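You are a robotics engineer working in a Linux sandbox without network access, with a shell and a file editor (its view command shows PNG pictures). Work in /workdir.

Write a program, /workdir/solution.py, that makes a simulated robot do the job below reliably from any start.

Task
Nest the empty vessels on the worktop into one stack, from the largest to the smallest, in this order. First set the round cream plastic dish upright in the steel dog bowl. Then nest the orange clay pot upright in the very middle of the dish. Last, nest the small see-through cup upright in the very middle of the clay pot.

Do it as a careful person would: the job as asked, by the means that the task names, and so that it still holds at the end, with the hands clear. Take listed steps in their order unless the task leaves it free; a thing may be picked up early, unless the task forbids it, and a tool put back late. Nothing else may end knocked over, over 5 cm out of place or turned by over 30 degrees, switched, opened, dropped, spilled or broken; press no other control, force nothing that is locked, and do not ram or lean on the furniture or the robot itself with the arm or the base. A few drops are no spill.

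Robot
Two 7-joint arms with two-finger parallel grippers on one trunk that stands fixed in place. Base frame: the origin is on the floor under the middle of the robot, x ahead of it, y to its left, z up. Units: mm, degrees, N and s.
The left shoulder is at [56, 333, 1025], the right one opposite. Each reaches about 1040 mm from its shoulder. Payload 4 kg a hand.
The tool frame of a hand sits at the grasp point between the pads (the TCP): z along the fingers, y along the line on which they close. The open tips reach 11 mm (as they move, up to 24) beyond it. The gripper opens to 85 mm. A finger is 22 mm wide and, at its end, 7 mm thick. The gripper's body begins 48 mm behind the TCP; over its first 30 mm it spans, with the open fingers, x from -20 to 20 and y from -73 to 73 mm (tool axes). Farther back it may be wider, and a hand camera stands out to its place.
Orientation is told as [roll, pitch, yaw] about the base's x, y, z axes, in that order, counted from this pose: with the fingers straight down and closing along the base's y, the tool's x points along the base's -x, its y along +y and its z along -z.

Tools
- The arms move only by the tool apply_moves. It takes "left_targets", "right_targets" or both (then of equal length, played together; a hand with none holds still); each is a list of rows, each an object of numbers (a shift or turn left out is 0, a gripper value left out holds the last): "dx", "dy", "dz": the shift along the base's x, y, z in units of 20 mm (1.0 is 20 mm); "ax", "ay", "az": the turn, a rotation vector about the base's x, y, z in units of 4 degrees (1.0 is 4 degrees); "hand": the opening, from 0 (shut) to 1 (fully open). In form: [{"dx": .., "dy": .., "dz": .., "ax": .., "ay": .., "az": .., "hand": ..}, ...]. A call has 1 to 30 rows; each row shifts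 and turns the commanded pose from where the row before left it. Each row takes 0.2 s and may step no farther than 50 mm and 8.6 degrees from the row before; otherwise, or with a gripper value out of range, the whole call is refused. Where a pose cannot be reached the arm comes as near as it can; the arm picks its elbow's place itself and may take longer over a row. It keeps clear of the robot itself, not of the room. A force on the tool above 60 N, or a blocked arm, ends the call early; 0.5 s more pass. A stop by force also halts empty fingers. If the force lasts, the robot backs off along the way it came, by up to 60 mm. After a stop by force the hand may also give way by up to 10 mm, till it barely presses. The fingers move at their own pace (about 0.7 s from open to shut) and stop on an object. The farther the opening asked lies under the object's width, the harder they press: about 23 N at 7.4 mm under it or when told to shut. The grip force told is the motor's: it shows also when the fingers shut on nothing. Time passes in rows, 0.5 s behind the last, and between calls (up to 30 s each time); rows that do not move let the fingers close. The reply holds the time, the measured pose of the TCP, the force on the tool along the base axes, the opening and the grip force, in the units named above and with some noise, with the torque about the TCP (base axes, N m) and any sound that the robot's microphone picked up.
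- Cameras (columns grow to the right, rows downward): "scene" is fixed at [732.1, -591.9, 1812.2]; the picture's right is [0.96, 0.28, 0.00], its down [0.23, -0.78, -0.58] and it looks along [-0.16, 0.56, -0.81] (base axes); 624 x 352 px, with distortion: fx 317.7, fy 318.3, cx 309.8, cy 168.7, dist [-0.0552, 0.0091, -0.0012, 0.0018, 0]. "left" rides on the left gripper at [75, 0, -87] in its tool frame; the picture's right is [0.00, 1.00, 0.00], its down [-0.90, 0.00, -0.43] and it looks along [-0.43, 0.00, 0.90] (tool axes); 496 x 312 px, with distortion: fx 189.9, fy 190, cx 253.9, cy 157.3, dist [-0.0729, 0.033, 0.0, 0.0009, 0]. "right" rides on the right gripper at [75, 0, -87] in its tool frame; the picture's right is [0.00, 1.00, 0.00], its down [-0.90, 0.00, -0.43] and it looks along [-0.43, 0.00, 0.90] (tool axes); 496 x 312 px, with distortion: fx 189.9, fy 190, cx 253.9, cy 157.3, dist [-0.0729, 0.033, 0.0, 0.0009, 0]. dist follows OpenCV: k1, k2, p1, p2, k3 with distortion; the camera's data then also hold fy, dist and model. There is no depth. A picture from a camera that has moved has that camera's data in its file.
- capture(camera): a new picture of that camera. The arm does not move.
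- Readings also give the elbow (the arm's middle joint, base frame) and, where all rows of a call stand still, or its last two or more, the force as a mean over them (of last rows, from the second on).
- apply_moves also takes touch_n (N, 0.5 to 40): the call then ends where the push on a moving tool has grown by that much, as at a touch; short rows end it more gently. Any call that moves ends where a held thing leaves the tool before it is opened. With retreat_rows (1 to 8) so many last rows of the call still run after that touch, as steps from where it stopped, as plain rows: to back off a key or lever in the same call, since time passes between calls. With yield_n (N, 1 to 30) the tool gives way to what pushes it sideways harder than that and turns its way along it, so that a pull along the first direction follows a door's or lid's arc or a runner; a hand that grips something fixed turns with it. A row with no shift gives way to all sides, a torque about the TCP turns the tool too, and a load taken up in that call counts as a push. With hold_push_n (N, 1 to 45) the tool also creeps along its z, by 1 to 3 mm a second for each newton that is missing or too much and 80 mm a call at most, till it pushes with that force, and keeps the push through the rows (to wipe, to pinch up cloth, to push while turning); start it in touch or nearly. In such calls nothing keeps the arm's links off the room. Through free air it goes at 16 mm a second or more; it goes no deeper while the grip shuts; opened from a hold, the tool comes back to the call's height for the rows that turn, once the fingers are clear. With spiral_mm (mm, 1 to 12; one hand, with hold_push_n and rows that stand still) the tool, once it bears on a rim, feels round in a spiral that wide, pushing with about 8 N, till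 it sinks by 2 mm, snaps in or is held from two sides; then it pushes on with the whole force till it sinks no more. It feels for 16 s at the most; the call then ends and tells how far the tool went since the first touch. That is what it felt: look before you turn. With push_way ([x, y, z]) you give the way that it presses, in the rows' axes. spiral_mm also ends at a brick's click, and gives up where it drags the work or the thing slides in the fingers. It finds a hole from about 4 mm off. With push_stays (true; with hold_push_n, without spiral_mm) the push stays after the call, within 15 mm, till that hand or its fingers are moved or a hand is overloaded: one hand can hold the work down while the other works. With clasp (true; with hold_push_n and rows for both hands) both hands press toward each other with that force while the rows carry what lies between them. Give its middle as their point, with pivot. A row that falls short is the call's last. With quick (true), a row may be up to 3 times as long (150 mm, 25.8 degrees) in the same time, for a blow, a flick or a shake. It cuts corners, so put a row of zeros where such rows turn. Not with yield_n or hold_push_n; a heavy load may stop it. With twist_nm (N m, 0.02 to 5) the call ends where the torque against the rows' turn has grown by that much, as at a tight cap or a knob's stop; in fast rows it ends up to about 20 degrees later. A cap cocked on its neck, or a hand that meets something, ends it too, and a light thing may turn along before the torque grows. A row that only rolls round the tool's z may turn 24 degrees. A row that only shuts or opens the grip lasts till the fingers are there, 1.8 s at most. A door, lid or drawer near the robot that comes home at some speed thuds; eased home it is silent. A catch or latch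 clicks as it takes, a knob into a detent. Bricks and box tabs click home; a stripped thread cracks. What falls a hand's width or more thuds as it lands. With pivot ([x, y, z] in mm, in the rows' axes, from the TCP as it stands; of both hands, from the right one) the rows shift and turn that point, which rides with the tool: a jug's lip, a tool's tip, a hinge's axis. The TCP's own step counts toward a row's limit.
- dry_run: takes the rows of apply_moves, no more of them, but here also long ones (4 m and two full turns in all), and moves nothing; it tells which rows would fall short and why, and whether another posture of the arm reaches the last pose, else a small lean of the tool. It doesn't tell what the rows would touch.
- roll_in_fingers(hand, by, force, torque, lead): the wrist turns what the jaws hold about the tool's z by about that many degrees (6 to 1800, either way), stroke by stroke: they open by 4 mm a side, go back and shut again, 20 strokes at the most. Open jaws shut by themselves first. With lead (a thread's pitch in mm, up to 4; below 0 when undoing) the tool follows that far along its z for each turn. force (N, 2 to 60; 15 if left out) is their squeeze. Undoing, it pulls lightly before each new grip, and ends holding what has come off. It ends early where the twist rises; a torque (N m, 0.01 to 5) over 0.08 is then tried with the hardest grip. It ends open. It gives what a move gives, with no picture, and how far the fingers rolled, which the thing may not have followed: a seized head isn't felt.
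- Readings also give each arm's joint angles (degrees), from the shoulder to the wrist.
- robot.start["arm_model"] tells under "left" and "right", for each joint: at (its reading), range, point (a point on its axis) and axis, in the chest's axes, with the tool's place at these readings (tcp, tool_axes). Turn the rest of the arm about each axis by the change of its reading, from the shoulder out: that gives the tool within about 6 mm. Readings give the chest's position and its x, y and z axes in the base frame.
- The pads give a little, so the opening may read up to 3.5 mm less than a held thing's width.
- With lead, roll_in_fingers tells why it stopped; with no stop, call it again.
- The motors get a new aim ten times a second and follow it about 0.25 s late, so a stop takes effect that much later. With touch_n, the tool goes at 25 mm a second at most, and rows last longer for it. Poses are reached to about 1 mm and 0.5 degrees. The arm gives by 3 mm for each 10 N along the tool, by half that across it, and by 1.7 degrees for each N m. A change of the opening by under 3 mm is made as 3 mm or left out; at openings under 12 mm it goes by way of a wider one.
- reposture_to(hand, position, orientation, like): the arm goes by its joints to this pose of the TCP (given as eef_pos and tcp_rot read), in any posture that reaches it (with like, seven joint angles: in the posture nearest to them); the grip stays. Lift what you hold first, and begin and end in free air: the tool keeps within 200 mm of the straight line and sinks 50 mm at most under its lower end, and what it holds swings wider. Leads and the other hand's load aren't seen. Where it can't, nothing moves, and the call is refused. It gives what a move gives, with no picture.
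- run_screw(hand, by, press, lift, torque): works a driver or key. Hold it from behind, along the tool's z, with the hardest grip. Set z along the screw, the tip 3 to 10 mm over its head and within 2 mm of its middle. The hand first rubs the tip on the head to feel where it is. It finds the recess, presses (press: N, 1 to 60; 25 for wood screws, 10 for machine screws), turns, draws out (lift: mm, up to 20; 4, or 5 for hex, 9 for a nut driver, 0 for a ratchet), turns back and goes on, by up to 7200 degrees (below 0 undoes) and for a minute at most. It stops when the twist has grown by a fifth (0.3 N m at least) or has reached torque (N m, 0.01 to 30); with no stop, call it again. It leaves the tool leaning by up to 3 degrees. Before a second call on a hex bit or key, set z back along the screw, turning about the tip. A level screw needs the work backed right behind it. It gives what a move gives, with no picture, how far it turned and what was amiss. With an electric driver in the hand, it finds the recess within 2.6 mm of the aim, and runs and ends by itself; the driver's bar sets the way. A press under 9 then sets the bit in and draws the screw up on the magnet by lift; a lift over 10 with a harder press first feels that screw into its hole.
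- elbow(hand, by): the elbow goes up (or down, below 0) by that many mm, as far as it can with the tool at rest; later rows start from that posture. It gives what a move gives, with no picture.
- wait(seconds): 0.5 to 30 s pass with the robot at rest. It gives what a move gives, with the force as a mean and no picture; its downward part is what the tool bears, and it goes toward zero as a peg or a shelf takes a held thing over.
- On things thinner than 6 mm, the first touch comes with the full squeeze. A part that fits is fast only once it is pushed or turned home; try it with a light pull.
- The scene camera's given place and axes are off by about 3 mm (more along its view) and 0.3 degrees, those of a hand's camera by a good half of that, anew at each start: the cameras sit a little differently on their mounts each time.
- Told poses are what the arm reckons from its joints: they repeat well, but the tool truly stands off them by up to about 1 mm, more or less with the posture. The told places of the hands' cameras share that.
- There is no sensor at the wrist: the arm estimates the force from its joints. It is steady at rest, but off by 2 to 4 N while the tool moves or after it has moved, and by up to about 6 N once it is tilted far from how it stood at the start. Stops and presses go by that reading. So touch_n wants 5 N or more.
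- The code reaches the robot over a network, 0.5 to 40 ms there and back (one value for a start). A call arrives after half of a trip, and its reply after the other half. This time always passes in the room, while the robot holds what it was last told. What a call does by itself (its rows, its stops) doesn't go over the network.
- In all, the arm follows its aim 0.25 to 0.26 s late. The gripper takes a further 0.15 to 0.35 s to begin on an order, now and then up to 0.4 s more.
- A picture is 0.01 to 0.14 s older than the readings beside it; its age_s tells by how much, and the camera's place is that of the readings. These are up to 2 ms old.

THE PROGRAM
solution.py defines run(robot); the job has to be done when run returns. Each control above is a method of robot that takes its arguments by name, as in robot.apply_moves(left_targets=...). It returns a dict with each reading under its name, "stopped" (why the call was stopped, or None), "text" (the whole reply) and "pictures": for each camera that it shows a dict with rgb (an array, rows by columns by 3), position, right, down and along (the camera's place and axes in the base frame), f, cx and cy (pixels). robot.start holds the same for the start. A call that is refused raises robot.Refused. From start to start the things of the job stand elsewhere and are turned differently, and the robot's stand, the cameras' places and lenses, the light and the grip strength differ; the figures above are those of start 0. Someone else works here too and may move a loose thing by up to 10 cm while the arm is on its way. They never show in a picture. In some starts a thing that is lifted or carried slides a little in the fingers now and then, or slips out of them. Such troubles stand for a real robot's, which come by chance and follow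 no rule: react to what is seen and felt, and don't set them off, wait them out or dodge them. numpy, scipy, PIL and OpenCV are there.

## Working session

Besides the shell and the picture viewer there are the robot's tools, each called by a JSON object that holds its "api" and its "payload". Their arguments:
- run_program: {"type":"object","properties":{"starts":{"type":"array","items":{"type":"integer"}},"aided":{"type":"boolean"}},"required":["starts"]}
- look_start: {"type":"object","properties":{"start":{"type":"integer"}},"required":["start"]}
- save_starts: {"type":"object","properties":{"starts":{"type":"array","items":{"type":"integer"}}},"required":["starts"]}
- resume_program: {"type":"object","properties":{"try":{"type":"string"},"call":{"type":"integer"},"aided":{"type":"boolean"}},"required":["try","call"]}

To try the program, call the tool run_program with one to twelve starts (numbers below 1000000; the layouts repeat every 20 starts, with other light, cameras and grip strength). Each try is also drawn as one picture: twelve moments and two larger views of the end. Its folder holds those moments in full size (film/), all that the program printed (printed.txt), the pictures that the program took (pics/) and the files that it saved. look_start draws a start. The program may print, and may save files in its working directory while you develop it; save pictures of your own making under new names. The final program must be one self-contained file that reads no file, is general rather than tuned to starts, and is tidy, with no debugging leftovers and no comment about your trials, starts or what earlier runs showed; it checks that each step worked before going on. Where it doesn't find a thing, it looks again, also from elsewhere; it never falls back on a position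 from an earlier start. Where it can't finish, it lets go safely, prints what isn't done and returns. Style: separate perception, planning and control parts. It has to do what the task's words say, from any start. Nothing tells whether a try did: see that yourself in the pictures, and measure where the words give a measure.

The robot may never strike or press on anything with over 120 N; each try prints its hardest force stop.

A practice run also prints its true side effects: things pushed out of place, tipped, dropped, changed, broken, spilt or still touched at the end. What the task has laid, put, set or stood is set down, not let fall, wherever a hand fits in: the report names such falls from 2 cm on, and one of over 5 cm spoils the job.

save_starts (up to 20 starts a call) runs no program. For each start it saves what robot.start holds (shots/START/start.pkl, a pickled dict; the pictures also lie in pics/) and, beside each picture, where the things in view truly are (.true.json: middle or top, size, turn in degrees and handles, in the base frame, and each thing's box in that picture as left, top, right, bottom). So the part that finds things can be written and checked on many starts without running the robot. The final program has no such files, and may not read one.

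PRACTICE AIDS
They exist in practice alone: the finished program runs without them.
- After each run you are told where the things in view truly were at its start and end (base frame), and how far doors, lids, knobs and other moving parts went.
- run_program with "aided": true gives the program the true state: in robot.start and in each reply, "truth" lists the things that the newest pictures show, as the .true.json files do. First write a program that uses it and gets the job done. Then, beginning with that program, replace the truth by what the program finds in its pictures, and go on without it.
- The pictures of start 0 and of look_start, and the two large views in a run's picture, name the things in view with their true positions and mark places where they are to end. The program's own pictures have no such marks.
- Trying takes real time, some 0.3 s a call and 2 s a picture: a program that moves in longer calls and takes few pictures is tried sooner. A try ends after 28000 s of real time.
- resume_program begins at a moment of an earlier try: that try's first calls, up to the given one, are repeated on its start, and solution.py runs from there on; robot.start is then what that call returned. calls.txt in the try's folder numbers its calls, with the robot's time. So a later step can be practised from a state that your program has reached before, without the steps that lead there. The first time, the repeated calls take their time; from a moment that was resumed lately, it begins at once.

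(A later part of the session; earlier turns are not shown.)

```bash
cd /workdir && ls && ls dev dev/parts && wc -l dev/parts/* && cat dev/build.sh
```

```text
dev
pics
runs
shots
solution.py
start0
tab.py
dev:
aided_job.py
base.py
belief.py
build.sh
cal.pkl
camu.py
colours.py
common.py
cordS.npy
data.py
e1.py
e2.py
e3.py
e4.py
e5.py
e6.py
e7.py
e8.py
ed.py
k0.py
m1.py
m2.py
m3.py
m4.py
mont.py
parts
parts_v1
parts_v2
pdev.py
polar.py
sab_tail.py
show.py
slides.py
snaps.py
spy_tail.py
summ.py
t1.py
t2.py
t3.py
t_astray.py
t_bowl0.py
t_cal.py
t_col.py
t_cord.py
t_cord0.py
t_drag.py
t_edge.py
t_fcal.py
t_fcal2.py
t_fing.py
t_held.py
t_held2.py
t_lip.py
t_local.py
t_out.py
t_post.py
t_prof.py
t_rel.py
t_scale.py
t_scene.py
t_track.py
tplan.py
tright.py

dev/parts:
00_head.py
10_geom.py
15_room.py
20_perception.py
30_plan.py
40_control.py
50_job.py
  126 dev/parts/00_head.py
  111 dev/parts/10_geom.py
  123 dev/parts/15_room.py
  312 dev/parts/20_perception.py
  392 dev/parts/30_plan.py
  122 dev/parts/40_control.py
  362 dev/parts/50_job.py
 1548 total
#!/bin/bash
cd /workdir
if [ "$1" = aided ]; then cat dev/parts/00* dev/parts/10* dev/parts/30* dev/parts/40* dev/aided_job.py > solution.py
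elif [ "$1" = spy ]; then cat dev/parts/*.py dev/spy_tail.py > solution.py
else cat dev/parts/*.py > solution.py; fi
if [ "$1" = sab ]; then cat dev/parts/*.py dev/spy_tail.py dev/sab_tail.py > solution.py; fi
```

```bash
cd /workdir/dev/parts && cat 00_head* 10_geom* 15_room*
```

```text
"""Nest the dish, the clay pot and the see-through cup in the dog bowl.

Parts: known shapes, geometry, perception, planning, control and the job itself.
Units are mm and degrees; places are in the robot's base frame.
"""
from contextlib import suppress
from dataclasses import dataclass, field, replace
from itertools import chain, islice, product

import cv2
import numpy as np
from scipy.spatial import cKDTree
from scipy.spatial.transform import Rotation

# ----------------------------------------------------------------------------------------------
# Known shapes
# ----------------------------------------------------------------------------------------------

WORKTOP_Z = 910.0
UP = np.array([0.0, 0.0, 1.0])


@dataclass(frozen=True)
class Vessel:
    """A round vessel with a straight, flaring wall. Its colours are the ranges of its brightness,
    redness and blueness, as logarithms relative to the worktop's. `lip` is the width of its rim,
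    where that shows."""
    name: str
    foot_radius: float
    radius: float
    height: float
    colours: tuple
    lip: float = 0.0

    @property
    def flare(self):
        return (self.radius - self.foot_radius) / self.height

    def radius_at(self, height):
        return self.foot_radius + self.flare * np.clip(height, 0, self.height)

    @property
    def lying_tilt(self):
        return 90 - np.degrees(np.arctan(self.flare))

    @property
    def is_slim(self):
        """Whether it can lie on its side, and fits between the fingers."""
        return self.height > 1.5 * self.radius

    def middle(self, pose):
        return pose.at + pose.axis * self.height / 2

    def overhang(self, tilt):
        """How far its lowest point is under the middle of its foot."""
        down, up = np.sin(np.radians(tilt)), np.cos(np.radians(tilt))
        return max(self.foot_radius * down, self.radius * down - self.height * up)


BOWL = Vessel("dog bowl", 70.0, 99.0, 55.0, ((-1.4, 0.0), (-0.09, 0.05), (-0.13, 0.14)), lip=7.0)
DISH = Vessel("dish", 47.5, 66.0, 49.0, ((-0.7, 0.4), (-0.08, 0.02), (-0.12, 0.07)), lip=3.0)
POT = Vessel("clay pot", 30.5, 45.0, 81.0, ((-1.8, -0.1), (0.28, 0.65), (-0.38, -0.12)), lip=4.0)
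CUP = Vessel("cup", 23.5, 33.0, 58.0, ((-0.6, 0.3), (-0.17, -0.06), (0.10, 0.22)))
FLOOR_THICKNESS, WALL_THICKNESS = 4.0, 6.0
TIPPED, UPSIDE_DOWN = 10.0, 135.0  # the tilts beyond which a vessel counts as such
STACK = (BOWL, DISH, POT, CUP)

# The cluttered corner of the room, measured from the point of the worktop under the arch of the
# iron's cord. Where that point lies for the robot is found in the pictures.
CORD = (
    ((-97, -6, 10), (-102, -31, 10), (-135, -37, 5), (-168, -23, 6), (-189, 5, 8), (-183, 55, 8),
     (-156, 95, 8), (-118, 88, 14), (-93, 52, 42), (-73, 30, 62), (-51, -2, 88), (-28, -25, 110),
     (-17, -31, 132), (-5, -12, 155), (-2, 24, 151), (-17, 57, 132), (-54, 68, 79), (-69, 90, 58)),
    ((-26, 48, 87), (-8, 39, 114), (2, 32, 146), (9, 60, 182), (2, 96, 170)),
    ((35, 30, 120), (48, -10, 150), (58, -33, 154), (56, -62, 147), (43, -62, 132), (31, -12, 138)),
)
CORD_RADIUS = 5.0
CLUTTER = (((-121, 26), 32, 32), ((123, 37), 46, 280), ((67, 135), 70, 300))  # middle, radius, height
FRONT_EDGE_X, BACK_WALL_X, SINK_Y, SIDE_WALL_Y = -397.0, 180.0, -643.0, 255.0

# The arm and the hand.
SHOULDER = {"left": np.array([60.0, 330.0, 1025.0]), "right": np.array([60.0, -330.0, 1025.0])}
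UPPER_ARM, FOREARM, WRIST_TO_TCP = 420.8, 314.4, 309.5
FINGERS_DOWN = np.diag([-1.0, 1.0, -1.0])
FULL_OPENING = 85.0
CAMERA_IN_TOOL = np.array([75.0, 0.0, -87.0])


def tip_reach(opening):
    """How far the finger tips stand beyond the TCP; they swing on links 57 mm long."""
    return np.sqrt(57.15 ** 2 - (opening / 2 - 5) ** 2) - 32.85


def finger_hulls(opening):
    """The corners, in the tool frame, of convex bodies that cover the finger tips and their links."""
    y, tip = opening / 2, tip_reach(opening)
    finger = list(product((-12, 12), (y - 2, y + 10), (tip + 2, tip - 40)))
    outline = ((y - 2, tip - 39), (y + 25, tip - 39), (y / 2 + 58, -66), (0, -66))
    links = [(x, *corner) for x in (-15, 15) for corner in outline]
    return [np.array(body) * [1, side, 1] for body in (finger, links) for side in (1, -1)]


def finger_tip_edges(opening):
    """The starts and ends, in the tool frame, of pieces along the tips' outlines as their camera sees them."""
    outline = np.array([(11, 6.5, -14), (11, 6.5, -5), (8, 6.5, 0), (8, 0, 0), (-8, 0, 0), (-11, 0, -5),
                        (-11, 0, -15), (-11, 0, -25)]) + (0, opening / 2, tip_reach(opening))
    both = np.array([outline, outline[::-1] * (1, -1, 1)])
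    return both[:, :-1].reshape(-1, 3), both[:, 1:].reshape(-1, 3)


def hand_balls(opening):
    """The hand and wrist as balls (x, y, z, radius) in the tool frame."""
    y, tip = opening / 2, tip_reach(opening)
    finger = [(x, y + 3, tip - z, 6) for x in (-6, 6) for z in (5, 14)]
    finger += [(x, y + 7, tip - 27, 10) for x in (-4, 4)]
    finger += [(0, y + 14, tip - 44, 16), (0, y / 2 + 34, -42, 16), (0, y / 6 + 48, -64, 16)]
    finger += [(x, y / 2 + 12, -50, 14) for x in (-8, 8)]
    balls = finger + [(x, -y, z, r) for x, y, z, r in finger]
    balls += [(0, y, -85, 34) for y in (-14, 14)]
    balls += [(0, 0, -z, 46) for z in (125, 170, 215, 260, 310)]
    balls += [(78, y, -94, 21) for y in (-8, 8)] + [(52, 0, -114, 18)]
    balls += [(-42, y, z, 17) for y, z in product((-12, 12), (-92, -116))]
    balls += [(64, y, -150, 26) for y in (-24, 24)]
    return np.array(balls, float)


# ----------------------------------------------------------------------------------------------
# Geometry
# ----------------------------------------------------------------------------------------------

def unit(vector):
    vector = np.asarray(vector, float)
    return vector / np.maximum(np.linalg.norm(vector, axis=-1, keepdims=True), 1e-9)


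def heading(azimuth):
    """The level unit vector at this azimuth."""
    angle = np.radians(azimuth)
    return np.stack([np.cos(angle), np.sin(angle), np.zeros_like(angle)], axis=-1)


def azimuth_of(vector):
    return np.degrees(np.arctan2(vector[1], vector[0]))


def rotation(vector):
    """The matrix of a rotation vector in degrees."""
    return Rotation.from_rotvec(vector, degrees=True).as_matrix()


def turn_between(first, second):
    """The rotation vector that takes one orientation to the other."""
    return Rotation.from_matrix(second @ first.T).as_rotvec(degrees=True)


def apart(first, second):
    """The distance between two places, seen from above."""
    return float(np.linalg.norm(np.asarray(first)[:2] - np.asarray(second)[:2]))


def on_worktop(place):
    return np.array([place[0], place[1], WORKTOP_Z])


@dataclass(frozen=True)
class Pose:
    """A frame: a tool's, or a vessel's with its origin under the foot and z along its axis."""
    at: np.ndarray
    axes: np.ndarray

    @staticmethod
    def upright(at):
        return Pose(np.asarray(at, float), np.eye(3))

    @property
    def axis(self):
        return self.axes[:, 2]

    @property
    def tilt(self):
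        return float(np.degrees(np.arccos(np.clip(self.axis[2], -1, 1))))

    def __matmul__(self, other):
        return Pose(self.at + self.axes @ other.at, self.axes @ other.axes)

    def inverse(self):
        return Pose(-self.axes.T @ self.at, self.axes.T)

    def points(self, local):
        return self.at + local @ self.axes.T

    def shifted(self, by):
        return Pose(self.at + by, self.axes)

    def backed(self, distance):
        """The same pose, drawn back along its own z."""
        return self.shifted(-distance * self.axis)

    def turned(self, vector):
        return Pose(self.at, rotation(vector) @ self.axes)

    def tilted_to(self, tilt):
        """The same pose after the least turn that gives its z this tilt."""
        return self.turned(unit(np.cross(self.axis, UP)) * (self.tilt - tilt))


def leaning(azimuth, lean, roll=180.0):
    """Tool axes whose fingers point down and by `lean` toward `azimuth`. With a roll of 180 the
    camera rides on the side that they point to."""
    return Rotation.from_euler("ZYZ", [azimuth, -lean, roll], degrees=True).as_matrix() @ FINGERS_DOWN


def between(poses, step, turn):
    """The way through these poses, cut into steps of at most `step` mm and `turn` degrees."""
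    way = [poses[0]]
    for start, end in zip(poses, poses[1:]):
        shift, vector = end.at - start.at, turn_between(start.axes, end.axes)
        count = int(max(1, np.ceil(np.linalg.norm(shift) / step), np.ceil(np.linalg.norm(vector) / turn)))
        parts = np.arange(1, count + 1) / count
        way += [Pose(start.at + part * shift, axes @ start.axes)
                for part, axes in zip(parts, rotation(parts[:, None] * vector))]
    return way


def circle(radius, height, count):
    return heading(np.arange(count) * 360 / count) * radius + UP * height


def cord_pieces(length):
    """The starts and ends of short pieces of the cord, measured from the corner."""
    strands = [between([Pose.upright(point) for point in strand], length, 1) for strand in CORD]
    return np.array([(start.at, end.at) for strand in strands for start, end in zip(strand, strand[1:])])


CORD_TREE = cKDTree(cord_pieces(6.0).reshape(-1, 3))


def arrays(poses):
    return np.array([pose.at for pose in poses]), np.array([pose.axes for pose in poses])


def alike(axes, places):
    """The same axes for each of these places."""
    return np.broadcast_to(axes, places.shape + (3,))


def places_around(middle, radius, step):
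    """A level grid of places within a radius."""
    line = np.arange(-(radius // step), radius // step + 1) * step
    offsets = np.array(list(product(line, line, [0.0])))
    return middle + offsets[np.linalg.norm(offsets, axis=1) <= radius]


def vessel_balls(vessel):
    """A vessel's outside as balls (x, y, z, radius) in its own frame."""
    count = int(vessel.radius / 2.5)
    points = np.vstack([circle(vessel.radius_at(height) - 4, height, count)
                        for height in np.linspace(4, vessel.height - 4, 4)])
    return np.column_stack([points, np.full(len(points), 4.0)])


def distance_to_vessel(vessel, local):
    """The distance from points in a vessel's frame to its wall or floor."""
    half = WALL_THICKNESS / 2
    heel = np.array([vessel.foot_radius - half, half])
    wall = np.array([vessel.radius - half, vessel.height - half]) - heel
    flat = np.stack([np.hypot(local[..., 0], local[..., 1]), local[..., 2]], -1) - heel
    to_wall = np.linalg.norm(flat - np.clip(flat @ wall / (wall @ wall), 0, 1)[..., None] * wall, axis=-1)
    return np.minimum(to_wall, np.hypot(np.maximum(flat[..., 0], 0), flat[..., 1])) - half


def worktop_gap(at, axes, balls):
    """For each pose (arrays), the gap between the worktop and balls that ride with it. The worktop's
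    height is known well, so it counts for a little more."""
    return (axes[..., 2, :] @ balls[:, :3].T - balls[:, 3]).min(axis=-1) + at[..., 2] - WORKTOP_Z + 6


@dataclass
class Room:
    """Where the corner's clutter and the vessels are believed to be, and what has gone wrong there."""
    corner: np.ndarray
    vessels: dict = field(default_factory=dict)
    fallen: set = field(default_factory=set)     # vessels that left the hand before they were set down
    failed: list = field(default_factory=list)   # tool axes of looks and grasps that led to nothing
    allowance: float = 0.0                       # added to all gaps when no roomy plan is found

    def with_vessel_at(self, vessel, pose):
        """A copy of the room in which one vessel is elsewhere."""
        return replace(self, vessels={**self.vessels, vessel: pose})

    def dislike(self, axes):
        """A cost for tool axes (an array) that are like those of failed attempts."""
        return sum(0.5 * np.exp(-((axes - failed) ** 2).sum(axis=(-1, -2))) for failed in self.failed)

    def besides(self, vessel):
        return {other: pose for other, pose in self.vessels.items() if other is not vessel}

    def floor_of(self, vessel):
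        return self.vessels[vessel].at + FLOOR_THICKNESS * UP

    def is_in_bowl(self, vessel):
        return apart(vessel.middle(self.vessels[vessel]), self.vessels[BOWL].at) < BOWL.radius

    def stack_top(self, without):
        """The height of the highest rim of the bowl and of what is in it, but for one vessel."""
        return max(pose.at[2] + vessel.height for vessel, pose in self.besides(without).items()
                   if self.is_in_bowl(vessel))

    def clutter_gap(self, points):
        """How far points are from the walls and from the things in the corner."""
        local = points - self.corner
        x, y, z = np.moveaxis(local, -1, 0)
        cord = np.minimum(CORD_TREE.query(local, distance_upper_bound=90)[0], 90) - CORD_RADIUS
        things = [np.maximum(np.hypot(x - mx, y - my) - radius, z - height) for (mx, my), radius, height in CLUTTER]
        return np.min([BACK_WALL_X - x, SIDE_WALL_Y - y, cord, *things], axis=0)

    def has_room_for(self, vessel, places):
        """Whether the edges, the clutter and the bowl leave room for a vessel at these places of the worktop."""
        clear = (self.clutter_gap(places + 20 * UP) > 0.85 * vessel.radius) & (self.inland(places) > 15)
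        if vessel is BOWL:
            return clear
        return clear & (np.linalg.norm(places - self.vessels[BOWL].at, axis=-1) > BOWL.foot_radius + vessel.foot_radius)

    def gap_to_things(self, at, axes, balls, without):
        """For each pose (arrays), the least gap from balls that ride with it to the clutter and to all
        vessels but one."""
        points = at[..., None, :] + balls[:, :3] @ np.swapaxes(axes, -1, -2)
        gaps = [distance_to_vessel(vessel, (points - pose.at) @ pose.axes)
                for vessel, pose in self.besides(without).items()]
        return (np.min([self.clutter_gap(points), *gaps], axis=0) - balls[:, 3]).min(axis=-1) + self.allowance

    def gap(self, at, axes, balls, without):
        return np.minimum(self.gap_to_things(at, axes, balls, without), worktop_gap(at, axes, balls))

    def vessel_gap(self, vessel, at, axes):
        return self.gap_to_things(at, axes, vessel_balls(vessel), vessel)

    def lifting_gaps(self, vessel, places):
        """The gaps round a vessel that stands at these places, as it is lifted straight up."""
        at = places[..., None, :] + np.arange(0, 81, 20)[:, None] * UP
        return self.vessel_gap(vessel, at, alike(np.eye(3), at))

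    def inland(self, places):
        """How far places are from the worktop's front edge and from the sink."""
        local = places - self.corner
        return np.minimum(local[..., 0] - FRONT_EDGE_X, local[..., 1] - SINK_Y)

    def worktop(self, step):
        """A grid of places all over the worktop."""
        along, across = np.arange(FRONT_EDGE_X, BACK_WALL_X, step), np.arange(SINK_Y, SIDE_WALL_Y, step)
        return self.corner + np.array(list(product(along, across, [0.0])))

    def free_places(self, vessel, near):
        """Places with room to set a vessel down and take it again, the nearest to a point first."""
        places = self.worktop(30)
        places = places[self.inland(places) > vessel.radius + 35]
        places = places[self.lifting_gaps(vessel, places).min(axis=-1) > 35]
        return sorted(places, key=lambda place: apart(place, near))
```

```bash
cd /workdir/dev/parts && cat 20_perception*
```

```text
# ----------------------------------------------------------------------------------------------
# Perception
# ----------------------------------------------------------------------------------------------

CHANNEL_WEIGHTS = np.array([1.0, 3.0, 3.0], np.float32)
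COLOUR_LEEWAY = np.array([0.3, 0.04, 0.04], np.float32)
WHITENESS = np.array([1.0, -1.0, 2.0], np.float32)
RIM_PIECES = 28
FAINT_EDGE = 0.17                      # a step in colour that counts as half an edge
STILL_HELD = 0.2                       # the likeness that confirms a thing in the hand or on its side,
STILL_THERE = 0.3                      # that confirms it where it was believed to stand,
LIKELY = 0.42                          # that finds it anew,
SURE = 0.5                             # and that ends the search for it
AHEAD = np.array(list(product(range(450, 850, 12), range(-350, 300, 12), [WORKTOP_Z])))


class View:
    """A picture with its camera. Its colours are taken relative to the worktop ahead of the robot.
    `fingers` holds the corners of convex bodies that block the sight; `error` is how far the camera
    sits from its given place, in its own axes."""

    def __init__(self, picture, fingers=(), error=(0.0, 0.0, 0.0)):
        self.axes = np.column_stack([picture["right"], picture["down"], picture["along"]])
        self.eye = picture["position"] + self.axes @ error
        self.focal = np.array([picture["f"], picture.get("fy", picture["f"])])
        self.centre = np.array([picture["cx"], picture["cy"]])
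        self.distortion = picture.get("dist", np.zeros(5))
        rgb = cv2.GaussianBlur(np.asarray(picture["rgb"], np.float32), (0, 0), 0.6)
        red, green, blue = np.moveaxis(np.log(rgb + 10), -1, 0)
        clear = np.ones(red.shape, np.float32)
        for corners in fingers:
            cv2.fillConvexPoly(clear, cv2.convexHull(self.project(corners).round().astype(np.int32)), 0)
        self.layers = np.dstack([(red + green + blue) / 3, red - green, blue - green, clear])
        colours, seen = self.sample(self.project(AHEAD))
        self.layers[..., :3] -= np.median(colours[seen] if seen.sum() > 30 else self.layers[clear > 0, :3], axis=0)

    def project(self, points):
        x, y, depth = np.moveaxis((points - self.eye) @ self.axes, -1, 0)
        depth = np.maximum(depth, np.hypot(x, y) / 3)
        x, y = x / depth, y / depth
        k1, k2, p1, p2, k3 = self.distortion
        square = x * x + y * y
        radial = 1 + square * (k1 + square * (k2 + square * k3)) + 2 * (p2 * x + p1 * y)
        return np.stack([x * radial + p2 * square, y * radial + p1 * square], -1) * self.focal + self.centre

    def sample(self, pixels):
        """The colours at these pixels, and whether they lie in the picture and clear of the hand."""
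        flat = pixels.reshape(-1, 2).astype(np.float32)
        rows = np.pad(flat, ((0, -len(flat) % 1024), (0, 0))).reshape(-1, 1024, 2)
        values = cv2.remap(self.layers, rows, None, cv2.INTER_LINEAR).reshape(-1, 4)[:len(flat)]
        values = values.reshape(pixels.shape[:-1] + (4,))
        return values[..., :3], values[..., 3] > 0.99

    def pixels_per_mm(self, points):
        return self.focal[0] / np.linalg.norm(points - self.eye, axis=-1)


def outline(vessel, at, axes, eye):
    """For each pose (arrays), the starts and ends of short pieces along a vessel's rim, sides and
    foot, and which of them are edges as seen from the eye. They run round it in one sense. The
    pieces along the inner edge of its rim follow last."""
    x, y, z = np.moveaxis((eye - at)[:, None] @ axes, -1, 0)
    facing = np.arccos(np.clip((vessel.foot_radius + vessel.flare * z) / (np.hypot(x, y) + 1e-6), -1, 1))
    rim_span = np.where(z > vessel.height, 2 * np.pi, -2 * facing)
    foot_span = np.where(z > 0, 2 * facing, 2 * facing - 2 * np.pi)
    bearing, starts, ends = np.arctan2(y, x), [], []

    def trace(angles, heights, inset=0.0):
        angles, heights = np.broadcast_arrays(bearing + angles, heights)
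        radii = vessel.radius_at(heights) - inset
        local = np.stack([radii * np.cos(angles), radii * np.sin(angles), heights], -1)
        corners = at[:, None] + local @ np.swapaxes(axes, -1, -2)
        starts.append(corners[:, :-1])
        ends.append(corners[:, 1:])

    rim = facing + rim_span * np.linspace(0, 1, RIM_PIECES + 1)
    trace(rim, vessel.height)
    trace(-facing, np.linspace(vessel.height, 0, 4))
    trace(-facing + foot_span * np.linspace(0, 1, 11), 0.0)
    trace(facing, np.linspace(0, vessel.height, 4))
    shows = (np.arange(sum(part.shape[1] for part in starts)) < RIM_PIECES) | (facing > 0)
    if vessel.lip:
        trace(rim, vessel.height, vessel.lip)
    return np.hstack(starts), np.hstack(ends), shows


def hidden_by(vessel, pose, points, eye):
    """Whether a vessel's wall stands between these points and the eye."""
    start = (points - pose.at) @ pose.axes
    ray = (eye - pose.at) @ pose.axes - start
    radius, growth = vessel.foot_radius + vessel.flare * start[..., 2], vessel.flare * ray[..., 2]
    a = ray[..., 0] ** 2 + ray[..., 1] ** 2 - growth ** 2
    b = start[..., 0] * ray[..., 0] + start[..., 1] * ray[..., 1] - radius * growth
    c = start[..., 0] ** 2 + start[..., 1] ** 2 - radius ** 2
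    hidden = np.zeros(a.shape, bool)
    with np.errstate(invalid="ignore", divide="ignore"):
        for sign in (-1, 1):
            part = (sign * np.sqrt(b * b - a * c) - b) / a
            height = start[..., 2] + part * ray[..., 2]
            hidden |= (part > 0) & (part < 1) & (height > 0) & (height < vessel.height)
    return hidden


def across_pieces(view, starts, ends, offsets):
    """The mean colours beside line pieces, at these offsets (pixels) to their right; whether all of
    them are seen; and the pieces' lengths in the picture."""
    first, last = view.project(starts).astype(np.float32), view.project(ends).astype(np.float32)
    lengths = np.linalg.norm(last - first, axis=-1)
    right = (last - first)[..., ::-1] * np.float32([-1, 1]) / (lengths[..., None] + 1e-6)
    beside = first + offsets[..., None].astype(np.float32) * right
    parts = (0.125, 0.375, 0.625, 0.875)
    samples = [view.sample(beside + part * (last - first)) for part in parts]
    colours = sum(values for values, _ in samples) / len(parts)
    return colours, np.all([clear for _, clear in samples], axis=(0, 1)), lengths


def mount_error(view, tool, opening):
    """How clearly the open finger tips show against what lies behind them, and how far they tell that
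    the hand's camera sits from its given place, in its own axes."""
    starts, ends = map(tool.points, finger_tip_edges(opening))
    error = np.zeros(3)
    for step, count in ((1.5, 5), (0.5, 2), (0.2, 2)):
        errors = error + step * np.array(list(product(range(-count, count + 1), repeat=3)))
        shifts = (errors @ view.axes.T)[:, None]
        near = np.full((len(errors), len(starts)), max(step, 0.8))
        colours, _, lengths = across_pieces(view, starts - shifts, ends - shifts, np.array([-near, near]))
        scores = np.average(np.tanh((colours[1] - colours[0])[..., 0] / 0.8), axis=1, weights=lengths)
        error = errors[scores.argmax()]
    return float(scores.max()), error


def colour_fit(vessel, colours):
    low, high = np.array(vessel.colours, np.float32).T
    return np.exp(-0.5 * (((colours - np.clip(colours, low, high)) / COLOUR_LEEWAY) ** 2).sum(axis=-1))


def outline_match(view, vessel, at, axes, others, slack):
    """For each pose (arrays), how well the picture shows the vessel there: the share of its outline
    that is an edge with the vessel's colour inside, and the share of the outline that is in sight.
    An edge counts if it lies within about `slack` mm."""
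    starts, ends, shows = outline(vessel, at, axes, view.eye)
    near = np.maximum(slack * view.pixels_per_mm(starts), 0.9)
    colours, seen, lengths = across_pieces(view, starts, ends, np.array([-near - 1.6, -near, near, near + 1.6]))
    for other, pose in others.items():
        seen &= ~hidden_by(other, pose, (starts + ends) / 2, view.eye)
    inner, step, outer = np.linalg.norm(np.diff(colours, axis=0) * CHANNEL_WEIGHTS, axis=-1)
    edge = step ** 2 / (step ** 2 + (inner ** 2 + outer ** 2) / 2 + FAINT_EDGE ** 2)
    fitting, count = colour_fit(vessel, colours[:3]), shows.shape[1]
    found = seen * edge * fitting[:2].max(axis=0)
    if vessel.lip:
        inner_edge = (found * fitting[2])[:, count:]
        found[:, :RIM_PIECES] = 0.85 * (1 - (1 - found[:, :RIM_PIECES]) * (1 - inner_edge))
    weights = lengths[:, :count] * shows
    weights /= weights.sum(axis=1, keepdims=True) + 1e-6
    return (weights * found[:, :count]).sum(axis=1), (weights * seen[:, :count]).sum(axis=1)


def likeness(view, vessel, at, axes, others, slack):
    """How much the picture looks like the vessel at each of these poses, from 0 to about 0.8."""
    scores = []
    for first in range(0, len(at), 2000):
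        match, sight = outline_match(view, vessel, at[first:first + 2000], axes[first:first + 2000], others, slack)
        scores.append(match / np.maximum(sight, 0.3 + 0.25 * sight))
    return np.concatenate(scores)


def share_in_sight(view, vessel, pose, others):
    return float(outline_match(view, vessel, pose.at[None], pose.axes[None], others, 1.0)[1][0])


@dataclass(frozen=True)
class Fit:
    likeness: float
    pose: Pose = None


def best(fits):
    return max(fits, key=lambda fit: fit.likeness, default=Fit(0.0))


# The ways in which a pose may be varied: shifts and turns, one to a row.
SLIDING = np.eye(6)[[0, 1]]
ROLLING = np.eye(6)[[0, 1, 5]]
TUMBLING = np.eye(6)


def refine(view, vessel, pose, others, freedoms):
    """The pose nearby that fits the picture best. It turns about the rim's middle."""
    grid = np.array(list(product((0, -1, 1), repeat=len(freedoms)))) @ freedoms
    for step in (3.0, 1.5, 0.7, 0.3):
        for _ in range(5):
            axes = rotation(step * grid[:, 3:]) @ pose.axes
            at = pose.at + step * grid[:, :3] + vessel.height * (pose.axis - axes[..., 2])
            scores = likeness(view, vessel, at, axes, others, step)
            k = scores.argmax()
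            pose = Pose(at[k], axes[k])
            if k == 0:
                break
    return Fit(float(scores[k]), pose)


def search(view, vessel, at, axes, others, slack, freedoms=SLIDING):
    """The best fit that the most likely of these poses (arrays) lead to."""
    if len(at) == 0:
        return Fit(0.0)
    scores, rims, fits = likeness(view, vessel, at, axes, others, slack), at + vessel.height * axes[..., 2], []
    for _ in range(4):
        k = scores.argmax()
        fits.append(refine(view, vessel, Pose(at[k], axes[k]), others, freedoms))
        scores[np.linalg.norm(at - at[k], axis=1) + np.linalg.norm(rims - rims[k], axis=1) < 5 * slack] = 0
    return best(fits)


def search_around(view, vessel, pose, others, radius):
    """The best fit within a radius of a pose, at its height and tilt."""
    places = places_around(pose.at, radius, 4)
    freedoms = SLIDING if pose.tilt < TIPPED else ROLLING
    return search(view, vessel, places, alike(pose.axes, places), others, 2.5, freedoms)


def track(view, room, vessel):
    """The vessel's fit near where it was believed, or as far off as someone may have moved it."""
    pose, others = room.vessels[vessel], room.besides(vessel)
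    fit = search_around(view, vessel, pose, others, 4)
    near = search_around(view, vessel, pose, others, 24)
    if near.likeness > fit.likeness + 0.06:
        fit = near
    if fit.likeness > SURE or (vessel is not BOWL and room.is_in_bowl(vessel)):
        return fit
    far = search_around(view, vessel, pose, others, 130)
    moved = far.likeness > max(LIKELY, fit.likeness + 0.1) and room.has_room_for(vessel, far.pose.at)
    return far if moved else fit


def track_held(view, room, vessel):
    """The fit of a vessel that the hand holds and that may have slid down a little."""
    pose, others = room.vessels[vessel], room.besides(vessel)
    fits = [search_around(view, vessel, pose.shifted(-slide * UP), others, 12) for slide in (0, 6, 12)]
    return best(replace(fit, likeness=fit.likeness - 0.1 * k) for k, fit in enumerate(fits))


def open_places(room, vessel, step):
    places = room.worktop(step)
    return places[room.has_room_for(vessel, places)]


def find_standing(view, room, vessel):
    places = open_places(room, vessel, 7)
    return search(view, vessel, places, alike(np.eye(3), places), room.besides(vessel), 4.0)


def find_tipped(view, room, vessel, middles, tilts, freedoms):
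    """The best fit of a vessel with its middle at one of these points and with one of these tilts. With
    so many poses to choose from, a likeness counts for less."""
    colours, seen = view.sample(view.project(middles))
    middles = middles[seen & (colour_fit(vessel, colours) > 0.3)]
    angles = [(way, tilt) for tilt in tilts for way in range(0, 360, 15 if tilt % 180 else 360)]
    turns = Rotation.from_euler("ZY", angles, degrees=True).as_matrix()
    at = middles[:, None] - turns[..., 2] * vessel.height / 2
    axes = np.broadcast_to(turns, at.shape + (3,))
    fit = search(view, vessel, at.reshape(-1, 3), axes.reshape(-1, 3, 3), room.besides(vessel), 4.0, freedoms)
    return replace(fit, likeness=fit.likeness - (SURE - LIKELY))


def find_on_worktop(view, room, vessel):
    """The best fit of a vessel that stands on the worktop, or that lies or is upside down there."""
    fits = [find_standing(view, room, vessel)]
    if fits[0].likeness < SURE and vessel.is_slim:
        for tilt, freedoms in ((vessel.lying_tilt, ROLLING), (180, SLIDING)):
            height = vessel.overhang(tilt) + vessel.height / 2 * np.cos(np.radians(tilt))
            fits.append(find_tipped(view, room, vessel, open_places(room, vessel, 8) + height * UP, [tilt], freedoms))
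    return best(fit for fit in fits if fit.pose and room.has_room_for(vessel, on_worktop(vessel.middle(fit.pose))))


def find_astray_in_bowl(view, room, vessel):
    """The best fit of a vessel that has fallen into the bowl, lowered onto what it rests on."""
    spread = BOWL.radius - vessel.foot_radius
    middles = np.vstack([places_around(room.vessels[BOWL].at + height * UP, spread, 9) for height in range(35, 114, 13)])
    tilts = [*range(0, 106, 15), 180] if vessel.is_slim else range(0, 61, 15)
    fit = find_tipped(view, room, vessel, middles, tilts, TUMBLING)
    for drop in range(13 if fit.pose else 0):
        pose = fit.pose.shifted(-drop * UP)
        if room.gap(pose.at, pose.axes, vessel_balls(vessel), vessel) < -2:
            return replace(fit, pose=pose)
    return Fit(0.0)


def find_nested(view, room, vessel, below):
    """The best fit of a vessel that stands on the floor of another."""
    return search_around(view, vessel, Pose.upright(room.floor_of(below)), room.besides(vessel), 20)


def cord_likeness(view, corners, slack):
    """For each place of the corner, how much of the cord shows as a white line where it would run."""
    starts, ends = np.moveaxis(corners[:, None, None] + cord_pieces(24.0), 2, 0)
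    scale = view.pixels_per_mm(starts)
    beside, core = (CORD_RADIUS + slack) * scale + 1, 0.4 * CORD_RADIUS * scale
    colours, seen, _ = across_pieces(view, starts, ends, np.array([-beside, -core, core, beside]))
    whiteness = colours @ WHITENESS
    ridge = np.tanh((whiteness[1:3].mean(axis=0) - whiteness[[0, 3]]) / 0.25)
    return ((ridge.min(axis=0) + ridge.mean(axis=0)) / 2 * seen).mean(axis=1)


def find_corner(view, middle, radius):
    """Where the corner lies, within a radius of a place; None if the cord does not show."""
    for reach, step in ((radius, 6), (9, 3), (3, 1)):
        corners = places_around(middle, reach, step)
        scores = cord_likeness(view, corners, min(step, 4))
        middle = corners[scores.argmax()]
    return middle if scores.max() > LIKELY else None
```

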